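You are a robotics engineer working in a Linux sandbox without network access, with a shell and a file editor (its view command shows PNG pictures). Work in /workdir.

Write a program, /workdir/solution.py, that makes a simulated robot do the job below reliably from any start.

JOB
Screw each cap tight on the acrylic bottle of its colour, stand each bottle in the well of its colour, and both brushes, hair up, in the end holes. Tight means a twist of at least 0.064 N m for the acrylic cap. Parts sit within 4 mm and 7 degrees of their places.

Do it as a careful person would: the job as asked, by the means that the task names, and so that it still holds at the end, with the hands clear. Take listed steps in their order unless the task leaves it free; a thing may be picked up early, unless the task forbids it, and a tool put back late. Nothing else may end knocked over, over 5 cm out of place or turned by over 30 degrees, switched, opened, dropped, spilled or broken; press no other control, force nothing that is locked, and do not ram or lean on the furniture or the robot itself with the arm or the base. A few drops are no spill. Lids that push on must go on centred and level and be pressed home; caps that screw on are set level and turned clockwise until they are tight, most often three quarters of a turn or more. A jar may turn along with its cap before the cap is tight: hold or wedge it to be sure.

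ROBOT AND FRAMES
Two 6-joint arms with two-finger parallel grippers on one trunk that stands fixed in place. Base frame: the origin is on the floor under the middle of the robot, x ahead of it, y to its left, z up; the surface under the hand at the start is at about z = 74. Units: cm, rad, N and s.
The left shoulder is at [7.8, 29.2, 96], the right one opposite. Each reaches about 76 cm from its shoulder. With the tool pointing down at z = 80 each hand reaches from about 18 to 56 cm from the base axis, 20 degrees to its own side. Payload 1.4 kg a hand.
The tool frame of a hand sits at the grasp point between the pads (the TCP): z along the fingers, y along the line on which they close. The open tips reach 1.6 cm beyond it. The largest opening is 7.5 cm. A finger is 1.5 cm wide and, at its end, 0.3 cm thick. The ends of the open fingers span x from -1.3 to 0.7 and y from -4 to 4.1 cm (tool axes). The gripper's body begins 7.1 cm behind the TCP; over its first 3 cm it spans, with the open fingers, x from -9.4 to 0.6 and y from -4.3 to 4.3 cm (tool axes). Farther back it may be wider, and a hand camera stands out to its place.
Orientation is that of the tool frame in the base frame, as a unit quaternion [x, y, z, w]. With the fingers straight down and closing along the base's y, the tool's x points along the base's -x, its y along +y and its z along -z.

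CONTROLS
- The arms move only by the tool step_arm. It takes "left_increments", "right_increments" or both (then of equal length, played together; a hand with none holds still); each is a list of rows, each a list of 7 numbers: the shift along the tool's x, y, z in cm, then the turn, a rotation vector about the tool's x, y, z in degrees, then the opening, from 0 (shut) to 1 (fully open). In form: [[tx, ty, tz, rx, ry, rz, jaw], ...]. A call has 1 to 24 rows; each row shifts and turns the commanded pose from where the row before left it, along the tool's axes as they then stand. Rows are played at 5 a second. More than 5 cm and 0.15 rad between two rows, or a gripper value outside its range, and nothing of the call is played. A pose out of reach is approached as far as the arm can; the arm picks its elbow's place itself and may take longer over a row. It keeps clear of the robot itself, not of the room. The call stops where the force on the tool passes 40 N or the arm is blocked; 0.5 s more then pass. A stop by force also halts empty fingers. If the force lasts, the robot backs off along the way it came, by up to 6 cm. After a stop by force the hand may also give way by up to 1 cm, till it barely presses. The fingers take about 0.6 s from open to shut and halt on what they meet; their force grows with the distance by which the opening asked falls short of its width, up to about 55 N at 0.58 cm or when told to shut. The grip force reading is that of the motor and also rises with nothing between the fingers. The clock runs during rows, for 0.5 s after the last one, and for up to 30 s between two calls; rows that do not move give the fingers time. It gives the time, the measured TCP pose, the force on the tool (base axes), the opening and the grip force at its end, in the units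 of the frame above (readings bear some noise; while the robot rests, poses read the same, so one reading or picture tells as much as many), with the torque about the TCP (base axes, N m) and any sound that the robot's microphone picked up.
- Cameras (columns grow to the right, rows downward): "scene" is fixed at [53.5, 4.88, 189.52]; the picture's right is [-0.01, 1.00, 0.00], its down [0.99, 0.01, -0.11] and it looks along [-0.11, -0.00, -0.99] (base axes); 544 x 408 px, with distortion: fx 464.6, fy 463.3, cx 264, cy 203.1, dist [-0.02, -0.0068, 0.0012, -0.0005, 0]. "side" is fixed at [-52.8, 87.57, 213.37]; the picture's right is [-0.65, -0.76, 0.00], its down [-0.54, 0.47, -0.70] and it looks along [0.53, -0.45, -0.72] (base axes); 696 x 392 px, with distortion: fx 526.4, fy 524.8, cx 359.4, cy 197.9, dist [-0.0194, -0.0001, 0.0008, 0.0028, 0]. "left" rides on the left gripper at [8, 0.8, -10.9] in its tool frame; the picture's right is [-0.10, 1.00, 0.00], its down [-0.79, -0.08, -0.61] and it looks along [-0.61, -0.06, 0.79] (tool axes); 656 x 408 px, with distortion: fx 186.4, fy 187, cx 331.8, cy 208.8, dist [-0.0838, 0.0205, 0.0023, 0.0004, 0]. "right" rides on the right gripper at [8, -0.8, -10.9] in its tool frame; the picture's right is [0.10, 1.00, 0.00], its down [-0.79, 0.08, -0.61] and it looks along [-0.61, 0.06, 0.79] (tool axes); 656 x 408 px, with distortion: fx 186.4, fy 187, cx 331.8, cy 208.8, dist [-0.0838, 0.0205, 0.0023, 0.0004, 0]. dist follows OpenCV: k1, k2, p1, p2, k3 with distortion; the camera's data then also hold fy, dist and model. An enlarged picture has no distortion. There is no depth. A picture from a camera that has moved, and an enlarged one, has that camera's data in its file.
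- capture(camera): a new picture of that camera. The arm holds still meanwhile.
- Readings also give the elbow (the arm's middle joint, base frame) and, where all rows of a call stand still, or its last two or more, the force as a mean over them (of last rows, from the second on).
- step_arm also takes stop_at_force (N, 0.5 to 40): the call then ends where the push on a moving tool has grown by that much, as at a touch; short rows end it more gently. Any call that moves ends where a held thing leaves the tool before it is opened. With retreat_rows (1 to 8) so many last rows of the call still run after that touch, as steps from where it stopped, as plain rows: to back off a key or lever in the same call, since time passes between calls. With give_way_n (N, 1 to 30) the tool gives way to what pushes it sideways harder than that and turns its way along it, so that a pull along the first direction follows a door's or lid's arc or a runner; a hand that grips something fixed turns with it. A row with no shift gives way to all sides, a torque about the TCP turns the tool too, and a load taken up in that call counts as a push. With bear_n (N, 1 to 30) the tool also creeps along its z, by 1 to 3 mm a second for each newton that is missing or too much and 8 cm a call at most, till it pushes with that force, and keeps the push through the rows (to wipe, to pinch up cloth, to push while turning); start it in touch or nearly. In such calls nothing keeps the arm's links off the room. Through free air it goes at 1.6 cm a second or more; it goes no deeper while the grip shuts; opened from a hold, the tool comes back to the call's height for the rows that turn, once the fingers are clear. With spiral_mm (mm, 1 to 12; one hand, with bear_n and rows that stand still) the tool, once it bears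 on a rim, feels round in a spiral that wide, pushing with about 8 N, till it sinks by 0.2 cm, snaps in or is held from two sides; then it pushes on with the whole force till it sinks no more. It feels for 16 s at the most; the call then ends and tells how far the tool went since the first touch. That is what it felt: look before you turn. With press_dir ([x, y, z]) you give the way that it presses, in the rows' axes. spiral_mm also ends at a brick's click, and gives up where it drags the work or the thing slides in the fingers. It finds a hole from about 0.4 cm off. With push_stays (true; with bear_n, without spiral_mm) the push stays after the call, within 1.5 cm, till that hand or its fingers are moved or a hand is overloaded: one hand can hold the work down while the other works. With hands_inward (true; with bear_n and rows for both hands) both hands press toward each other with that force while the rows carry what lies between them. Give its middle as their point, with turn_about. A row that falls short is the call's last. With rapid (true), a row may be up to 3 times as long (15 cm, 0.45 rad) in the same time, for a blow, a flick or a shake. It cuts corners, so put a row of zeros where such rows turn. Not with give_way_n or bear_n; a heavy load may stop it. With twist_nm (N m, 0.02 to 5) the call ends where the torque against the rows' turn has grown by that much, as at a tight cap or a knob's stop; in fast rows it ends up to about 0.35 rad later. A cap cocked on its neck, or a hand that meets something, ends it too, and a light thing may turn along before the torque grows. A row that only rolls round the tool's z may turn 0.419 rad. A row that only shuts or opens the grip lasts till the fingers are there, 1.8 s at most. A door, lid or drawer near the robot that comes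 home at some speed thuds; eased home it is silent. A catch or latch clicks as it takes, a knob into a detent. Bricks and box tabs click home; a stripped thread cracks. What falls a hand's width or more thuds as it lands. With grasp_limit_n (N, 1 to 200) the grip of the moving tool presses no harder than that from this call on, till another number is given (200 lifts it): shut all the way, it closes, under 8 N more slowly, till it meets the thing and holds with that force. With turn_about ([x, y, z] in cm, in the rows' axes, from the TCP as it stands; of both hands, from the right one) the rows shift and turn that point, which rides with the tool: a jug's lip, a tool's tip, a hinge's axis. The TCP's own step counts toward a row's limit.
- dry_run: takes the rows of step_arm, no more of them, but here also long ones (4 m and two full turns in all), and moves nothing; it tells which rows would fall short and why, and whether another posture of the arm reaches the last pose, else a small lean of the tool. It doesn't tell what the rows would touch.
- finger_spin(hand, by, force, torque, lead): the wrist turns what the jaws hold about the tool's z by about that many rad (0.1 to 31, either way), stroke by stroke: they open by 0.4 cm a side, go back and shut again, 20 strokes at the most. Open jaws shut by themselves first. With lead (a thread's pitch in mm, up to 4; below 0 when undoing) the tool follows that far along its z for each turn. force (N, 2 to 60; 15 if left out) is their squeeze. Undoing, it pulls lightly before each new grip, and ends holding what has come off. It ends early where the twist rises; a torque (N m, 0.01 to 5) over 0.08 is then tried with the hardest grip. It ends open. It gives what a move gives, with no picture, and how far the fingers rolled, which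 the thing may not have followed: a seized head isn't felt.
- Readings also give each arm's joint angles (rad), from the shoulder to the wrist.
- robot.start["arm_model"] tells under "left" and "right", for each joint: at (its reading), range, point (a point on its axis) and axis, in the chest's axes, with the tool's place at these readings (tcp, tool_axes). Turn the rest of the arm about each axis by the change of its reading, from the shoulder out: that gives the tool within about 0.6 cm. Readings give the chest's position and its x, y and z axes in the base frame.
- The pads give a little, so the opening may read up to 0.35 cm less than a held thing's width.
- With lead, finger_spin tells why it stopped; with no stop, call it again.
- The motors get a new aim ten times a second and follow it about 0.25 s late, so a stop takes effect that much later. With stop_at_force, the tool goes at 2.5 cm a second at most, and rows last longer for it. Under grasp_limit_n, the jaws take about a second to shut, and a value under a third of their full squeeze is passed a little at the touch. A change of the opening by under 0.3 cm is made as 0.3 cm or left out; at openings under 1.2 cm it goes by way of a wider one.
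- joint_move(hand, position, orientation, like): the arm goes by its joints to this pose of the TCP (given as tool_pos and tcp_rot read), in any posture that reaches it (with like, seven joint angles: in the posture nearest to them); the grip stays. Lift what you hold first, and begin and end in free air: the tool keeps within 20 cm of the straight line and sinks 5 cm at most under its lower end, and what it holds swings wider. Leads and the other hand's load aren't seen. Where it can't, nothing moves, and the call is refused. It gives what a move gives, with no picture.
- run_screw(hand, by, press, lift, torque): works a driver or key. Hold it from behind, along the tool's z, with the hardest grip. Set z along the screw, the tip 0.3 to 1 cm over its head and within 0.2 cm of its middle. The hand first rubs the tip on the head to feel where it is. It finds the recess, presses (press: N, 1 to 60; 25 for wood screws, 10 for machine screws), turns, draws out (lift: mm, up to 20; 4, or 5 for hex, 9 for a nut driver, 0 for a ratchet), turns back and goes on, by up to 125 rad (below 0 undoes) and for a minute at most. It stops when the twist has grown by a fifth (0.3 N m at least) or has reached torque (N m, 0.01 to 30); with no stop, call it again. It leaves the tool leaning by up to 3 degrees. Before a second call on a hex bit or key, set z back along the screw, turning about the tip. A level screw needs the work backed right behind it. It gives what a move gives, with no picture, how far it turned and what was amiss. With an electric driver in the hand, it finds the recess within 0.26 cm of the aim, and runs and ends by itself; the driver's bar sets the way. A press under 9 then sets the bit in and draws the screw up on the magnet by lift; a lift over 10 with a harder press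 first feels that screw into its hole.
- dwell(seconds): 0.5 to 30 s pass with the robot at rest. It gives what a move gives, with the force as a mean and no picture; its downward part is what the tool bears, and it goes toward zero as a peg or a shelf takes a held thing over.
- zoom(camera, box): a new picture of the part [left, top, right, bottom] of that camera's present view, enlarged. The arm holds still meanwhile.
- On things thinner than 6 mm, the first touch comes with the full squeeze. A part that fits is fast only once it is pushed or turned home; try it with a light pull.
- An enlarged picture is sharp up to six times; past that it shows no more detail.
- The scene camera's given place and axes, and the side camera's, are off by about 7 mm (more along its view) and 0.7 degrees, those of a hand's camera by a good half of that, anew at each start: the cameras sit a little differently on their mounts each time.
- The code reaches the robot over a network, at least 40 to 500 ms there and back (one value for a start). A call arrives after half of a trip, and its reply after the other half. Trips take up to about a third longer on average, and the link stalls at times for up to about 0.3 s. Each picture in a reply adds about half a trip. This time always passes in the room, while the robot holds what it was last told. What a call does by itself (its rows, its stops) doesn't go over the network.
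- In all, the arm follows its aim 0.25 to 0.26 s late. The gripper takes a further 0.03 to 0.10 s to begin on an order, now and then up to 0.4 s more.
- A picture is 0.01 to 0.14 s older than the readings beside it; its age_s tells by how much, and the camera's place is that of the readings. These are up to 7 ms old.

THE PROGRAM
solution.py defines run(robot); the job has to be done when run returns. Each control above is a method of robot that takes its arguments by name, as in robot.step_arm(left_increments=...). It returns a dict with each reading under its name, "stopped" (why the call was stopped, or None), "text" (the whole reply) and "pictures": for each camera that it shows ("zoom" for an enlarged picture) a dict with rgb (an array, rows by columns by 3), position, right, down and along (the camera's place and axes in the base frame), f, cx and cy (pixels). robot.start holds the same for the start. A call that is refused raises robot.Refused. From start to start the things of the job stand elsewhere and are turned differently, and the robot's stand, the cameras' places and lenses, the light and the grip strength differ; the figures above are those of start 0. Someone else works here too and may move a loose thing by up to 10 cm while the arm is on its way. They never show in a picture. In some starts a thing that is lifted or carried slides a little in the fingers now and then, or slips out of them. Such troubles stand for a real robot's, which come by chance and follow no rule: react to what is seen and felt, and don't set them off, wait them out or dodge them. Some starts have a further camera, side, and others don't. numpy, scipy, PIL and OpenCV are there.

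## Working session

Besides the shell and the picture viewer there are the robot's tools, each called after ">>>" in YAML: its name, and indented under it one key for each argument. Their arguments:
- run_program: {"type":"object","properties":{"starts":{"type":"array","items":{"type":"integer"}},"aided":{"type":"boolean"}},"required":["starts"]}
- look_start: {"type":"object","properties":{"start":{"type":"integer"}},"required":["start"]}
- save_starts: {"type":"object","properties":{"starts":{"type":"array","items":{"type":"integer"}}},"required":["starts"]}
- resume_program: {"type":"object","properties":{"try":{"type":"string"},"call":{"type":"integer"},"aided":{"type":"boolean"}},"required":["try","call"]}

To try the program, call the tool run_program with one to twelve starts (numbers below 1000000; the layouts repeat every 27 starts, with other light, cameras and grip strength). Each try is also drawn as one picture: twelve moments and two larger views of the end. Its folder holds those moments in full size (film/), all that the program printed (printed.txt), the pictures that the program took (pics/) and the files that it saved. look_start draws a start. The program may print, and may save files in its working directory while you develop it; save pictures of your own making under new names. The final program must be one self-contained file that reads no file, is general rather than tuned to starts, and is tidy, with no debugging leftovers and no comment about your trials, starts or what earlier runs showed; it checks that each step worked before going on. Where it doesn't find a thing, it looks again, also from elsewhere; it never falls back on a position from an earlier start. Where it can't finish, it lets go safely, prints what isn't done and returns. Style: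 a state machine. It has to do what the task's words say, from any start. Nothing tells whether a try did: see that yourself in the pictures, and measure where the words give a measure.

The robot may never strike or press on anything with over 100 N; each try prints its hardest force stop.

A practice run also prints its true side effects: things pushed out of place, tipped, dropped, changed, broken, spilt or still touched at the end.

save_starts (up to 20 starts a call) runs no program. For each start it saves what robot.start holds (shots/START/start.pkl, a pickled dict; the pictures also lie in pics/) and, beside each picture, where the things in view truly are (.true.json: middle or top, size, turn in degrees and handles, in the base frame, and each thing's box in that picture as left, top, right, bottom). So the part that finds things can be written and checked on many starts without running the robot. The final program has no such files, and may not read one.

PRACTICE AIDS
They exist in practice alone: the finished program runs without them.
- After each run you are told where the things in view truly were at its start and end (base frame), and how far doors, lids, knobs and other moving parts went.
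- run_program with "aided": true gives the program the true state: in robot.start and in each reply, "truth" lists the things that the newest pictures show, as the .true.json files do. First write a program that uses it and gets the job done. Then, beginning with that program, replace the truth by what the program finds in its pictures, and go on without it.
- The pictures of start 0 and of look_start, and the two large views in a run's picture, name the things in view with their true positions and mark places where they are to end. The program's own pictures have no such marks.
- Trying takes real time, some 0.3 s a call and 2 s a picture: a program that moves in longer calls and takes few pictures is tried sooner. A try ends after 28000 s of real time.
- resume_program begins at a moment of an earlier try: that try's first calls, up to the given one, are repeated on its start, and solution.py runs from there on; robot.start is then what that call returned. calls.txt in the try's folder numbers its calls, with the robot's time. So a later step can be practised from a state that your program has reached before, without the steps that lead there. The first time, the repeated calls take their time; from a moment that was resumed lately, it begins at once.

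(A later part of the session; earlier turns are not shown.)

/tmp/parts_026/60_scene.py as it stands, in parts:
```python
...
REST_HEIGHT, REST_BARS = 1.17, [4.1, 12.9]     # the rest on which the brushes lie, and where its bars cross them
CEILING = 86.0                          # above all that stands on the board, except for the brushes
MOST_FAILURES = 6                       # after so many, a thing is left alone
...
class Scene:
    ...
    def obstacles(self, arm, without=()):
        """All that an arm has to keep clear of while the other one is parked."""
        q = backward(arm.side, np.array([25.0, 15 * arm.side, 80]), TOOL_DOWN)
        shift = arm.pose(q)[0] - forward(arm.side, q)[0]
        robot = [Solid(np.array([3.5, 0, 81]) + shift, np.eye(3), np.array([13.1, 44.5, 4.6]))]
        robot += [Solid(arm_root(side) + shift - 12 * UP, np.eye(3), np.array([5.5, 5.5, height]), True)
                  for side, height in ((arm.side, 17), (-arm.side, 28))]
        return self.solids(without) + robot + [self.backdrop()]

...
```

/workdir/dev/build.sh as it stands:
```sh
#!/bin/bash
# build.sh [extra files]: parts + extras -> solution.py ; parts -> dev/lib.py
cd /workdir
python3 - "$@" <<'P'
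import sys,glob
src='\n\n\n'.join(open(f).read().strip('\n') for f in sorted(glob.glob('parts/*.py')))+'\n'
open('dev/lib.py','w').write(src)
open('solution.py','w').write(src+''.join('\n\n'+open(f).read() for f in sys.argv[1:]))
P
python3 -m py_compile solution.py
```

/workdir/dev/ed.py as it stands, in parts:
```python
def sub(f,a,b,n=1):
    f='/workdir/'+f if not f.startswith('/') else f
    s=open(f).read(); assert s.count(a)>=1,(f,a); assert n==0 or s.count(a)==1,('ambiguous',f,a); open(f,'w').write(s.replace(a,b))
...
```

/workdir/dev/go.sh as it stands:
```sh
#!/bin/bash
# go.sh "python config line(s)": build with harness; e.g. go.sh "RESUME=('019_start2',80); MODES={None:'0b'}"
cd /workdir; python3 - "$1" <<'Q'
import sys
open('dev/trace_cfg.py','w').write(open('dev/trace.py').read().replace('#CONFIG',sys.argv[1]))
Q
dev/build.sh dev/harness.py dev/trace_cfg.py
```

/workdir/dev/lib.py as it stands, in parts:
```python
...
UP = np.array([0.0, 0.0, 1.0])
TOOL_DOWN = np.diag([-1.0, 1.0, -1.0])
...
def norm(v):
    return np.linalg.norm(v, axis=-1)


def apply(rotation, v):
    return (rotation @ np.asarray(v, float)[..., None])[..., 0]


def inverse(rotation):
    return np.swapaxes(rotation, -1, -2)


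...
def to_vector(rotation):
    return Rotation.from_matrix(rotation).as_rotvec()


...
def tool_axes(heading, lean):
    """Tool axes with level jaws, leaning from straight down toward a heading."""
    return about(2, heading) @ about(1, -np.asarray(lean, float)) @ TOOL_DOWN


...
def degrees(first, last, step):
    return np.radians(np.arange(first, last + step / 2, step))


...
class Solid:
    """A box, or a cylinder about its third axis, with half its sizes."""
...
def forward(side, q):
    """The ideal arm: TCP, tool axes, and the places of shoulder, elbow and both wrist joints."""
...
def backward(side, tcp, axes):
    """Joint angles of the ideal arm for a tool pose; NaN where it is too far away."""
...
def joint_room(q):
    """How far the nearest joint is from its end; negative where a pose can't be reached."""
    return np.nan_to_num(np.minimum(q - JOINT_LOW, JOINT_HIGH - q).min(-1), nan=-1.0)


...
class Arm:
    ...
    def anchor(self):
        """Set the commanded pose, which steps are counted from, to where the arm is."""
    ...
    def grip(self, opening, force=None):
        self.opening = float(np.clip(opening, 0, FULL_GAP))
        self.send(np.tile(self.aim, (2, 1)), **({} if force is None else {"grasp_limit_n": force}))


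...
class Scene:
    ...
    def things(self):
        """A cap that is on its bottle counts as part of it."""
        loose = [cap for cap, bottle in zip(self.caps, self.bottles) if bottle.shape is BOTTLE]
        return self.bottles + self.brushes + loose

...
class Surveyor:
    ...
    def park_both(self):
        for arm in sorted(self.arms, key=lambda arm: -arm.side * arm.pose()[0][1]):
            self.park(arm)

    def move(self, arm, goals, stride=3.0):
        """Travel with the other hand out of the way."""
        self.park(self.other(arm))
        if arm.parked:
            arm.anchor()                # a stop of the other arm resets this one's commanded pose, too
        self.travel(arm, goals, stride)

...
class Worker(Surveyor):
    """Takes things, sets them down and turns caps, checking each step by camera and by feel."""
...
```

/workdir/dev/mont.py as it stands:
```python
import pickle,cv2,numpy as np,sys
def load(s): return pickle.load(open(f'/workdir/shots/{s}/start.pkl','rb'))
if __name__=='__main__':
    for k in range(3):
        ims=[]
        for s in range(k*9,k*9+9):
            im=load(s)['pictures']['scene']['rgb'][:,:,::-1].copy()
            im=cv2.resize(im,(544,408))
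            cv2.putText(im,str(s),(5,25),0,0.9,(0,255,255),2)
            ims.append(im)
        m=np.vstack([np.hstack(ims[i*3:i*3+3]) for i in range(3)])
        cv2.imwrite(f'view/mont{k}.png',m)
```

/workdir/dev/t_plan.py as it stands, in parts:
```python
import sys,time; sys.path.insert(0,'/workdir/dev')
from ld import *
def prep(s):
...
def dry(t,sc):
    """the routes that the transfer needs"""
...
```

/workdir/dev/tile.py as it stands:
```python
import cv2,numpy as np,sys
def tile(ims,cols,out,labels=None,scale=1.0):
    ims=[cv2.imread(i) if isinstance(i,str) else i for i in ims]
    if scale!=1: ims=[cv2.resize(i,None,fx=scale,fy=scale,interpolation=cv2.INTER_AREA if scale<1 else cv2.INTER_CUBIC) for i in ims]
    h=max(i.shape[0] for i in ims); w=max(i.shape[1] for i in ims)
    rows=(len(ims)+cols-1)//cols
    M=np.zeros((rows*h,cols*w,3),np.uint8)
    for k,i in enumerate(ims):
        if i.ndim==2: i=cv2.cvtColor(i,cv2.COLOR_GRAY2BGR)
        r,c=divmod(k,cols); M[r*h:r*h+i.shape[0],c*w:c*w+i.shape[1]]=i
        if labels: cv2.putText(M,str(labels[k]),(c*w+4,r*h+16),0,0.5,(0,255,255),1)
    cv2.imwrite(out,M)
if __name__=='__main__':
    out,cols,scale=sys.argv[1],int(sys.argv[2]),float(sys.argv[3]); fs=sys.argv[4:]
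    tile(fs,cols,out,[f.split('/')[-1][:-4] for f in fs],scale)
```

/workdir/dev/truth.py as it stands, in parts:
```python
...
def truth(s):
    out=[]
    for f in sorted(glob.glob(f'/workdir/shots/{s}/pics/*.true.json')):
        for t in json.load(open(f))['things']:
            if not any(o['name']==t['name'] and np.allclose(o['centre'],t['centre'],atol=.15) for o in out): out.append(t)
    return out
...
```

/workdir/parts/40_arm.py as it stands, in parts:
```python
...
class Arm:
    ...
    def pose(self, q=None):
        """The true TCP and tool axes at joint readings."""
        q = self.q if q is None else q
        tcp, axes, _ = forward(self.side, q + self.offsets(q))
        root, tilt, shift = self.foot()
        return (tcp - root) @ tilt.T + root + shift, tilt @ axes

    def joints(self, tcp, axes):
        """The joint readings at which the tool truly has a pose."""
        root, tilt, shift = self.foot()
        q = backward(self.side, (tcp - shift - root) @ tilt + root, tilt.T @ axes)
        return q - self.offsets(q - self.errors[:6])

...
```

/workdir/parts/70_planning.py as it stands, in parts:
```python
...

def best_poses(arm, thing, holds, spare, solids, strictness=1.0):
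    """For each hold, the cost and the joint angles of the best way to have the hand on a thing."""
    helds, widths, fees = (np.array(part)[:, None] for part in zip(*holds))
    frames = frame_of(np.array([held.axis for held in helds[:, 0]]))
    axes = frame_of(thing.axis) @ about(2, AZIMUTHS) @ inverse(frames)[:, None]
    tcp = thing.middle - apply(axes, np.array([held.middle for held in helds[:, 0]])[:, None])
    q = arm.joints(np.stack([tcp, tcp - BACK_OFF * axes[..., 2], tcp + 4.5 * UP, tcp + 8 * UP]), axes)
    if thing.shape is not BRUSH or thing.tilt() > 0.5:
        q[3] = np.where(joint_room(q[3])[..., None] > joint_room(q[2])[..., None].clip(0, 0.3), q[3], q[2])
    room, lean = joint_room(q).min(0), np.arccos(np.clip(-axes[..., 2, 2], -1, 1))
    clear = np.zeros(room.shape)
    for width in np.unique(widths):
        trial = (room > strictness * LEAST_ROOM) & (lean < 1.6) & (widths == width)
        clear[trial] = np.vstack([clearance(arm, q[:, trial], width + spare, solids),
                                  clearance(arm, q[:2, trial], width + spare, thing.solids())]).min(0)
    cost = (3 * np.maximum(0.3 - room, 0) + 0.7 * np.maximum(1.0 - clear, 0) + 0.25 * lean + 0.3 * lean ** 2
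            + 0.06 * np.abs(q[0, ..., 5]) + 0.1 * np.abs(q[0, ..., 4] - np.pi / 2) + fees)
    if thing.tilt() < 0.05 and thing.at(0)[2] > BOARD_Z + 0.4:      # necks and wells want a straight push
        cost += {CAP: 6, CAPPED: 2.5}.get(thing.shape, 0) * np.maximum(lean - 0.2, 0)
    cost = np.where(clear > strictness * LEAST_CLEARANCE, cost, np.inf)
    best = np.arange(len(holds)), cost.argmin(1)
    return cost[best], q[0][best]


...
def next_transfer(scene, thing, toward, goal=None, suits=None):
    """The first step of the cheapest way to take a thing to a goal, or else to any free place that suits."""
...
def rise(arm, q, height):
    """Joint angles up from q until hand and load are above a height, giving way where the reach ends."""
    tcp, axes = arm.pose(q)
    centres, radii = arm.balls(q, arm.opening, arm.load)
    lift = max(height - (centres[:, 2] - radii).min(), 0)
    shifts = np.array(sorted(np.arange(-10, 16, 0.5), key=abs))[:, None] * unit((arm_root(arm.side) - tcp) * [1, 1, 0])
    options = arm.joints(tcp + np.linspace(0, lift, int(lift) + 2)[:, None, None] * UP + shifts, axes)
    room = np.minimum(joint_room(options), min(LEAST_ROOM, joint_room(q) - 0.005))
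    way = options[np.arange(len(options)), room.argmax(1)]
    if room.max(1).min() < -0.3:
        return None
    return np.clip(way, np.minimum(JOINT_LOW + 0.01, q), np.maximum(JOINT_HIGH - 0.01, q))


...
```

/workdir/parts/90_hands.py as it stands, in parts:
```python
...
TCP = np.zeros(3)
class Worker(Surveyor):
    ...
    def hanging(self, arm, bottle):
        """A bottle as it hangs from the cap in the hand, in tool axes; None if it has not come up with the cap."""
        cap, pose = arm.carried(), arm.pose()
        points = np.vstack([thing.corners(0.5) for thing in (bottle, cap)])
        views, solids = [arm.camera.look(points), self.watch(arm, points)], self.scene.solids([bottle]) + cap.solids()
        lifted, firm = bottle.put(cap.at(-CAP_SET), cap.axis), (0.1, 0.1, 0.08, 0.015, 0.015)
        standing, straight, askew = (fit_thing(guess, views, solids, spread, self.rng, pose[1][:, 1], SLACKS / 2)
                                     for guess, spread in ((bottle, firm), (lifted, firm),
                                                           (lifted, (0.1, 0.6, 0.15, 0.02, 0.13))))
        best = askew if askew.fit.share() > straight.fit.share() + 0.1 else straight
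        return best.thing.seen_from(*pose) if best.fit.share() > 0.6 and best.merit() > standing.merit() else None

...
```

```bash
cd /workdir; awk '/== start 6 /,/== start 7 /' /tmp/plan.txt; python3 - <<'E'
import sys; sys.path.insert(0,'dev')
from t_plan import *
for s in range(27):
    sc=prep(s)
    near=[(str(t),t.middle.round(1)) for t in sc.things() if t.middle[0]<22.5]
    if near: print(s,near)
E
```

```text
== start 6 [37.6  8.  74.6] 0.0
     bottle0 l cost 1.59 lean 0 th -0 from [48.9 15.6 79. ] -> [42.  32.  74.6] 
     cap0 r cost 4.42 lean 0 th -0 from [ 24.3 -21.1  75.6] -> [30.   0.  74.6] 
     cap0 l cost 1.75 lean 0 th -0 from [30.    0.   75.66] -> [42.   32.   82.93] ONTO
     cap1 r cost 4.41 lean 0 th -0 from [ 31.  -17.3  75.6] -> [30.   0.  74.6] 
     cap1 l cost 1.75 lean 0 th -0 from [30.    0.   75.66] -> [32.6  34.3  82.92] ONTO
     cap2 l cost 3.23 lean 10 th -10 from [39.4 39.6 75.6] -> [ 31.5  -12.6   82.92] ONTO
     bottle3 l cost 7.09 lean 0 th 90 from [31.7 55.2 75.7] -> [24.   -7.59 76.35] LYING
     bottle3 r cost 3.26 lean 35 th 55 from [ 24.   -12.    76.35] -> [ 42.  -16.   74.6] 
     cap4 l cost 2.05 lean 5 th -5 from [20.6 40.  75.6] -> [27.   -5.4  82.92] ONTO
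     make room False ['the bottle of well 4', 'the cap of well 4']
     bottle0 l cost 1.55 lean 5 th 5 from [42.   32.   79.52] -> [38.  -2.8 75.2] 
     make room False ['the bottle of well 4', 'the cap of well 4']
     bottle1 l cost 1.50 lean 0 th -0 from [32.6  34.3  79.52] -> [38.   2.6 75.2] 
     make room False ['the bottle of well 4', 'the cap of well 4']
     bottle2 l cost 1.75 lean 0 th -0 from [ 31.5  -12.6   79.52] -> [38.   8.  75.2] 
     make room False ['the bottle of well 4', 'the cap of well 4']
     bottle4 l cost 1.45 lean 0 th -0 from [27.   -5.4  79.52] -> [38.  18.8 75.2] 
     make room False ['the bottle of well 4', 'the cap of well 4']
     brushNone l cost 6.41 lean 25 th 70 from [21.   8.3 76.3] -> [38.  -7.3 75.2] 
     bottle3 r cost 1.22 lean 0 th -0 from [ 42.   -16.    79.01] -> [ 28.  -16.   74.6] 
     make room False ['the bottle of well 4', 'the cap of well 4']
     brushNone l cost 6.50 lean 25 th 65 from [25.8  8.3 76.3] -> [38.  23.3 75.2] 
     make room False ['the bottle of well 4', 'the cap of well 4']
NONE Not done: the cap on the bottle of well 4 is not tight.
NONE Not done: the bottle of well 4 is not in its place.
   time 26.4 n 16
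== start 7 [47.6 -2.  74.6] 0.0
4 [('the cap of well 1', array([21. ,  8.9, 75.5])), ('the cap of well 4', array([ 20.5, -18.6,  75.4]))]
6 [('a brush', array([21. ,  8.3, 76.3])), ('the cap of well 4', array([17.3, -7.5, 75.6])), ('the cap of well 5', array([20.6, 40. , 75.6]))]
21 [('the cap of well 1', array([ 20.2, -35.7,  75.3])), ('the cap of well 2', array([ 21.8, -11.8,  75.6]))]
23 [('the cap of well 3', array([22. , 19.3, 75.6])), ('the cap of well 5', array([20.2,  8. , 75.4]))]
24 [('the cap of well 3', array([20.3, 30.1, 75.4]))]
25 [('the bottle of well 1', array([22.2, 40.8, 79. ])), ('the bottle of well 4', array([22.4, 27.2, 79. ])), ('the cap of well 2', array([ 20.4, -14.3,  75.4]))]
26 [('the bottle of well 3', array([ 21.8, -33. ,  79. ])), ('the cap of well 4', array([ 19.2, -15.3,  75.6]))]
```

```bash
cd /workdir; ls shots/6 shots/6/pics; python3 dev/tile.py view/a.png 2 1.4 shots/6/pics/000_scene.png shots/6/pics/000_side.png 2>&1 | tail -1
```

```text
shots/6:
pics
start.pkl

shots/6/pics:
000_left.json
000_left.png
000_left.true.json
000_right.json
000_right.png
000_right.true.json
000_scene.json
000_scene.png
000_scene.true.json
000_side.json
000_side.png
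000_side.true.json
```

View /workdir/view/a.png

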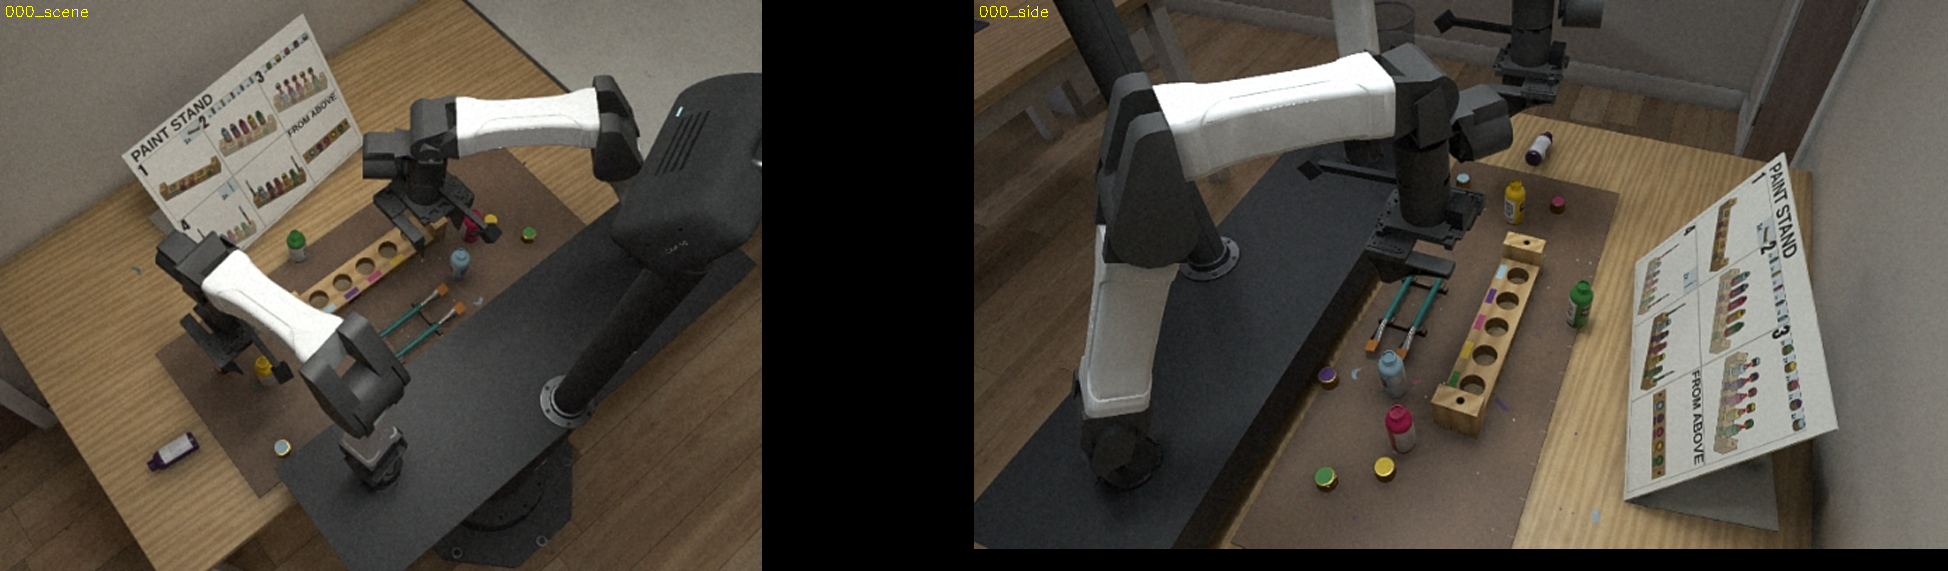

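```bash
cd /workdir; python3 - <<'E'
import sys; sys.path.insert(0,'dev')
from t_plan import *
for s in (6,33,4,31,26,21,23,24,25):
    T=truth(s) if s<40 else None
    print(s,[(t['name'][8:11],t['centre']) for t in T if t['centre'][0]<23],[t['centre'] for t in T if t['name']=='paint stand'])
E
cat dev/t_bar.py | head -30
```

```text
6 [('rus', [21.0, 8.3, 76.3]), ('cap', [20.6, 40.0, 75.6]), ('cap', [17.3, -7.5, 75.6])] [[37.6, 8.0, 77.9]]
33 [('rus', [21.0, 8.3, 76.3]), ('cap', [20.6, 40.0, 75.6]), ('cap', [17.3, -7.5, 75.6])] [[37.6, 8.0, 77.9]]
4 [('cap', [20.5, -18.6, 75.4]), ('cap', [21.0, 8.9, 75.5])] [[42.6, 8.0, 77.9]]
31 [('cap', [20.5, -18.6, 75.4]), ('cap', [21.0, 8.9, 75.5])] [[42.6, 8.0, 77.9]]
26 [('bot', [21.8, -33.0, 79.0]), ('cap', [19.2, -15.3, 75.6])] [[46.4, -13.9, 77.9]]
21 [('cap', [21.8, -11.8, 75.6]), ('cap', [20.2, -35.7, 75.3])] [[42.6, -2.0, 77.9]]
23 [('cap', [20.2, 8.0, 75.4]), ('cap', [22.0, 19.3, 75.6])] [[42.6, -12.0, 77.9]]
24 [('cap', [20.3, 30.1, 75.4])] [[42.6, -2.0, 77.9]]
25 [('bot', [22.4, 27.2, 79.0]), ('bot', [22.2, 40.8, 79.0]), ('cap', [20.4, -14.3, 75.4])] [[42.6, 3.0, 77.9]]
import sys,pickle; sys.path.insert(0,'dev')
from lib import *
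from mont import load
np.set_printoptions(precision=1,suppress=True)
V={k:View(load(s)['pictures'][c]) for k,(s,c) in enumerate(((0,'side'),(5,'scene'),(1,'scene'),(6,'scene'),(4,'scene'),(8,'scene')))}
def tri(obs):
    r=least_squares(lambda p:np.concatenate([V[k].project(p)-(np.array(u)-[905*(k%2),530*(k//2)])/1.3 for k,u in obs]),[0,0,85.]); print(r.x,r.fun)
tri([(1,(1040,93)),(2,(63,601))])
tri([(0,(413,407)),(1,(1537,200)),(3,(1162,967)),(5,(1162,1562))])
tri([(0,(485,478)),(4,(163,1356))])
tri([(0,(618,355)),(1,(1308,52)),(3,(1430,905)),(4,(300,1482)),(5,(1442,1533))])
```

```bash
cd /workdir; cat > dev/exp13.py <<'E'
import pickle
np.set_printoptions(precision=2,suppress=True,linewidth=200)
def run(robot):
    L=open('log.txt','w')
    w=Worker(robot)
    for a in w.arms: a.anchor()
    w.park_both()
    arm=w.arms[1]
    q=backward(-1,np.array([28,-10,95.]),tool_axes(0.3,0.0))
    w.move(arm,q); arm.grip(4.4)
    t0,a0,_=forward(-1,arm.aim)
    def test(poses):
        tcp=np.array([t0]+[p[0] for p in poses]); axes=np.array([a0]+[p[1] for p in poses]); back=inverse(axes[:-1])
        rows=np.column_stack([apply(back,np.diff(tcp,axis=0)),np.degrees(to_vector(back@axes[1:])),np.full(len(poses),4.4/7.5)])
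        return robot.dry_run(right_increments=rows.tolist())
    for heading,lean in ((0,0),(0,-.17),(0,-.35),(0,-.52),(0.5,-.35),(1.57,0),(0,0.3)):
        ax=tool_axes(heading,lean)
        poses=[(np.array([26,-7.5,84.]),ax)]+[(np.array([x,-7.5,75.2]),ax) for x in np.arange(24,13,-0.5)]
        r=test(poses)
        print('==',heading,lean,joint_room(np.array([backward(-1,*p) for p in poses])),file=L)
        print(r['text'],file=L,flush=True)
E
dev/build.sh dev/exp13.py
```

```text
(no output)
```

>>> run_program:
  starts: [6]
  aided: true

```text
start 6: the program ran to its end; ended at 23 s after 14 calls; force stops 0; side effects: none; picture: runs/028_start6/film.png
truly, at the start (base frame, cm): acrylic bottle middle [27.0, -5.4, 79.0], turned -63.0 degrees; acrylic bottle middle [31.7, 55.2, 75.7], turned 175.0 degrees; acrylic bottle middle [31.5, -12.6, 79.0], turned -87.0 degrees; acrylic bottle middle [32.6, 34.3, 79.0], turned 108.0 degrees; acrylic bottle middle [48.9, 15.6, 79.0], turned 77.0 degrees; shader brush middle [21.0, 8.3, 76.3], turned -1.0 degrees; shader brush middle [25.8, 8.3, 76.3], turned -1.0 degrees; acrylic cap middle [20.6, 40.0, 75.6], turned -118.0 degrees; acrylic cap middle [17.3, -7.5, 75.6], turned -109.0 degrees; acrylic cap middle [39.4, 39.6, 75.6], turned -145.0 degrees; acrylic cap middle [31.0, -17.3, 75.6], turned 104.0 degrees; acrylic cap middle [24.3, -21.1, 75.6], turned -56.0 degrees; paint stand middle [37.6, 8.0, 77.9], turned -90.0 degrees; painting board middle [33.0, 8.0, 75.1], turned -90.0 degrees; paint stand leaflet middle [67.9, 11.7, 87.3], turned -82.0 degrees
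truly, at the end (base frame, cm): acrylic bottle middle [27.0, -5.4, 79.0], turned -63.0 degrees; acrylic bottle middle [31.7, 55.2, 75.7], turned 175.0 degrees; acrylic bottle middle [31.5, -12.6, 79.0], turned -87.0 degrees; acrylic bottle middle [32.6, 34.3, 79.0], turned 108.0 degrees; acrylic bottle middle [48.9, 15.6, 79.0], turned 77.0 degrees; shader brush middle [21.0, 8.3, 76.3], turned -1.0 degrees; shader brush middle [25.8, 8.3, 76.3], turned -1.0 degrees; acrylic cap middle [20.6, 40.0, 75.6], turned -118.0 degrees; acrylic cap middle [17.3, -7.5, 75.6], turned -109.0 degrees; acrylic cap middle [39.4, 39.6, 75.6], turned -145.0 degrees; acrylic cap middle [31.0, -17.3, 75.6], turned 104.0 degrees; acrylic cap middle [24.3, -21.1, 75.6], turned -56.0 degrees; paint stand middle [37.6, 8.0, 77.9], turned -90.0 degrees; painting board middle [33.0, 8.0, 75.1], turned -90.0 degrees
```

```bash
cd /workdir; cut -c1-1200 runs/028_start6/log.txt | head -60
```

```text
== 0 0 [0.73 0.91 0.89 0.88 0.86 0.84 0.83 0.81 0.8  0.78 0.77 0.76 0.74 0.73 0.72 0.7  0.69 0.68 0.67 0.66 0.64 0.63 0.62]
right hand would fall short: row 2, 3, 4, 5, 6, 7, 8, 9, 10, 11, 12, 15, 16, 17, 18, 19, 20, 21, 22, 23 (row 2: the arm would meet the robot's body; short by 0.4 cm and 0.0 rad; no clear posture reaches the last pose from here)
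== 0 -0.17 [0.59 0.92 0.93 0.94 0.95 0.96 0.95 0.94 0.92 0.9  0.89 0.87 0.85 0.84 0.82 0.81 0.79 0.78 0.76 0.75 0.74 0.72 0.71]
right hand would fall short: row 19, 20, 21, 22, 23 (row 19: the arm would meet the robot's body; short by 0.8 cm and 0.0 rad; no clear posture reaches the last pose from here)
== 0 -0.35 [0.43 0.74 0.76 0.77 0.78 0.8  0.81 0.82 0.83 0.85 0.86 0.87 0.88 0.89 0.91 0.92 0.92 0.9  0.88 0.87 0.85 0.83 0.82]
right hand would fall short: row 20, 21, 22, 23 (row 20: the arm would meet the robot's body; short by 0.6 cm and 0.0 rad; no clear posture reaches the last pose from here; it does with the tool turned by [0.0, 0.524, 0.0] rad about the base axes)
== 0 -0.52 [0.27 0.57 0.58 0.6  0.61 0.63 0.64 0.66 0.67 0.68 0.7  0.71 0.73 0.74 0.76 0.77 0.78 0.8  0.81 0.83 0.84 0.86 0.87]
right hand would fall short: row 22, 23 (row 22: the arm would meet the robot's body; short by 0.7 cm and 0.0 rad; no clear posture reaches the last pose from here; it does with the tool turned by [0.0, 0.262, 0.0] rad about the base axes)
== 0.5 -0.35 [0.31 0.61 0.62 0.63 0.64 0.66 0.67 0.68 0.69 0.7  0.71 0.72 0.73 0.74 0.75 0.76 0.77 0.78 0.79 0.8  0.81 0.82 0.82]
right hand would fall short: row 16, 17, 18, 19, 20, 21, 22, 23 (row 16: the arm would meet the robot's body; short by 0.7 cm and 0.0 rad; no clear posture reaches the last pose from here)
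== 1.57 0 [0.73 0.94 0.92 0.91 0.9  0.89 0.88 0.86 0.85 0.84 0.83 0.82 0.81 0.8  0.79 0.78 0.78 0.77 0.76 0.75 0.75 0.74 0.73]
right hand would fall short: row 9, 10, 11, 12, 13, 14, 15, 16, 17, 18, 19, 20, 21, 22, 23 (row 9: the arm would meet the robot's body; short by 0.7 cm and 0.0 rad; no clear posture reaches the last pose from here)
== 0 0.3 [0.86 0.69 0.68 0.67 0.66 0.65 0.64 0.63 0.62 0.61 0.6  0.59 0.58 0.57 0.56 0.56 0.55 0.54 0.54 0.53 0.53 0.52 0.52]
right hand would fall short: row 2, 3, 4, 5, 6, 7, 8, 9, 10, 11, 12, 13, 14, 15, 16, 17, 18, 19, 20, 21, 22, 23 (row 2: the arm would meet the robot's body; short by 3.6 cm and 0.0 rad; no clear posture reaches the last pose from here)
```

```bash
cd /workdir; cat > /tmp/e2.py <<'E'
import sys; sys.path.insert(0,'/workdir/dev')
from ed import *
sub('parts/40_arm.py','''    def joints(self, tcp, axes):
''','''    def usual_shift(self):
        """How far the tool truly is from its reading when it is low and near the robot."""
        q = backward(self.side, np.array([25.0, 15 * self.side, 80]), TOOL_DOWN)
        return self.pose(q)[0] - forward(self.side, q)[0]

    def joints(self, tcp, axes):
''')
sub('parts/60_scene.py','''        q = backward(arm.side, np.array([25.0, 15 * arm.side, 80]), TOOL_DOWN)
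        shift = arm.pose(q)[0] - forward(arm.side, q)[0]
        robot = [Solid(np.array([3.5, 0, 81]) + shift, np.eye(3), np.array([13.1, 44.5, 4.6]))]
''','''        shift = arm.usual_shift()
        robot = [Solid(BAR_MIDDLE + shift, np.eye(3), BAR_HALF)]
''')
sub('parts/60_scene.py','''CEILING = 86.0 ''','''BAR_MIDDLE, BAR_HALF = np.array([3.5, 0, 82.2]), np.array([13.1, 44.5, 3.4])    # the bar that carries the arms
CEILING = 86.0 ''')
f='parts/70_planning.py'
sub(f,'''def best_poses(''','''def lifted(arm, tcp, height):
    """A TCP higher up, and drawn out from under the edge of the robot's bar."""
    free = (BAR_MIDDLE + BAR_HALF + arm.usual_shift())[0] + 2.6
    return tcp + height * UP + np.clip(free - tcp[..., :1], 0, 0.8 * height) * [1, 0, 0]


def best_poses(''')
sub(f,"tcp + 4.5 * UP, tcp + 8 * UP]), axes)","lifted(arm, tcp, 4.5), lifted(arm, tcp, 8)]), axes)")
sub(f,"arm.joints(tcp + np.linspace(0, lift, int(lift) + 2)[:, None, None] * UP + shifts, axes)","arm.joints(lifted(arm, tcp, np.linspace(0, lift, int(lift) + 2)[:, None, None]) + shifts, axes)")
sub('parts/90_hands.py',"lifted, firm = bottle","hung, firm = bottle")
sub('parts/90_hands.py',"""((bottle, firm), (lifted, firm),
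                                                           (lifted, (0.1""","""((bottle, firm), (hung, firm),
                                                           (hung, (0.1""")
E
python3 /tmp/e2.py; dev/build.sh; python3 dev/t_plan.py 6 | cut -c1-130; python3 - <<'E'
import sys; sys.path.insert(0,'dev')
from t_plan import *
# how near the bar can a cap be taken, under arm errors
for y in (-7.5,-15,0,20,35):
  out=[]
  for x in (18.5,17.3,16.5,15.8,15):
    sc=prep(6); c=sc.caps[3]; c.middle=np.array([x,y,75.66]); sc.board.centre[0]-=3
    for t in sc.bottles[1:]+sc.brushes+[sc.caps[4]]:
        if y!=-7.5 and norm(t.middle-c.middle)<14: t.middle=None
    sc.rests=[]
    t=next_transfer(sc,c,c.middle,suits=lambda p:True)
    if t:
        try: dry(t,sc); r='ok'
        except Trouble as e: r=str(e)
    out.append('%.1f:%s'%(x,t and '%s%.0f/%.1f %s'%(t.arm.name[0],np.degrees(np.arccos(-t.arm.pose(t.pick)[1][2,2])),t.cost,r)))
  print(y,out)
E
```

```text
== start 6 [37.6  8.  74.6] 0.0
     bottle0 l cost 1.59 lean 0 th -0 from [48.9 15.6 79. ] -> [42.  32.  74.6] 
     cap0 r cost 4.42 lean 0 th -0 from [ 24.3 -21.1  75.6] -> [30.   0.  74.6] 
     cap0 l cost 1.75 lean 0 th -0 from [30.    0.   75.66] -> [42.   32.   82.93] ONTO
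     cap1 r cost 4.41 lean 0 th -0 from [ 31.  -17.3  75.6] -> [30.   0.  74.6] 
     cap1 l cost 1.75 lean 0 th -0 from [30.    0.   75.66] -> [32.6  34.3  82.92] ONTO
     cap2 l cost 3.23 lean 10 th -10 from [39.4 39.6 75.6] -> [ 31.5  -12.6   82.92] ONTO
     bottle3 l cost 7.09 lean 0 th 90 from [31.7 55.2 75.7] -> [24.   -7.59 76.35] LYING
     bottle3 r cost 3.26 lean 35 th 55 from [ 24.   -12.    76.35] -> [ 42.  -16.   74.6] 
     cap4 l cost 2.05 lean 5 th -5 from [20.6 40.  75.6] -> [27.   -5.4  82.92] ONTO
     make room True ['the bottle of well 4', 'the cap of well 4']
     bottle4 l cost 1.50 lean 0 th -0 from [27.   -5.4  79.52] -> [26.  26.  74.6] 
     cap3 r cost 2.56 lean 10 th -10 from [17.3 -7.5 75.6] -> [ 42.   -16.    82.93] ONTO
     bottle0 l cost 1.55 lean 5 th 5 from [42.   32.   79.52] -> [38.  -2.8 75.2] 
     bottle1 l cost 1.50 lean 0 th -0 from [32.6  34.3  79.52] -> [38.   2.6 75.2] 
     bottle2 l cost 1.75 lean 0 th -0 from [ 31.5  -12.6   79.52] -> [38.   8.  75.2] 
     bottle3 r cost 2.97 lean 0 th -0 from [ 42.   -16.    79.52] -> [28.  -8.  74.6] 
     bottle3 l cost 1.53 lean 0 th -0 from [28.   -8.   79.52] -> [38.  13.4 75.2] 
     bottle4 l cost 1.46 lean 0 th -0 from [26.   26.   79.52] -> [38.  18.8 75.2] 
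     brushNone l cost 6.41 lean 25 th 70 from [21.   8.3 76.3] -> [38.  -7.3 75.2] 
     brushNone l cost 6.50 lean 25 th 65 from [25.8  8.3 76.3] -> [38.  23.3 75.2] 
   time 27.2 n 19
-7.5 ['18.5:None', '17.3:None', '16.5:None', '15.8:None', '15.0:None']
-15 ['18.5:r5/1.7 ok', '17.3:r10/2.1 ok', '16.5:None', '15.8:None', '15.0:None']
0 ['18.5:r5/1.7 ok', '17.3:r15/2.0 ok', '16.5:l25/2.8 ok', '15.8:l30/3.5 ok', '15.0:None']
20 ['18.5:l5/1.6 ok', '17.3:l15/2.1 ok', '16.5:l25/2.8 ok', '15.8:None', '15.0:None']
35 ['18.5:l10/1.9 ok', '17.3:l35/3.7 ok', '16.5:None', '15.8:None', '15.0:None']
```

```bash
cd /workdir; dev/go.sh "MODES={}"; (while true; do echo $(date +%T) $(free -m | awk '/Mem/{print $3}'); sleep 30; done > /tmp/mem.txt 2>&1 &) 
```

```text
(no output)
```

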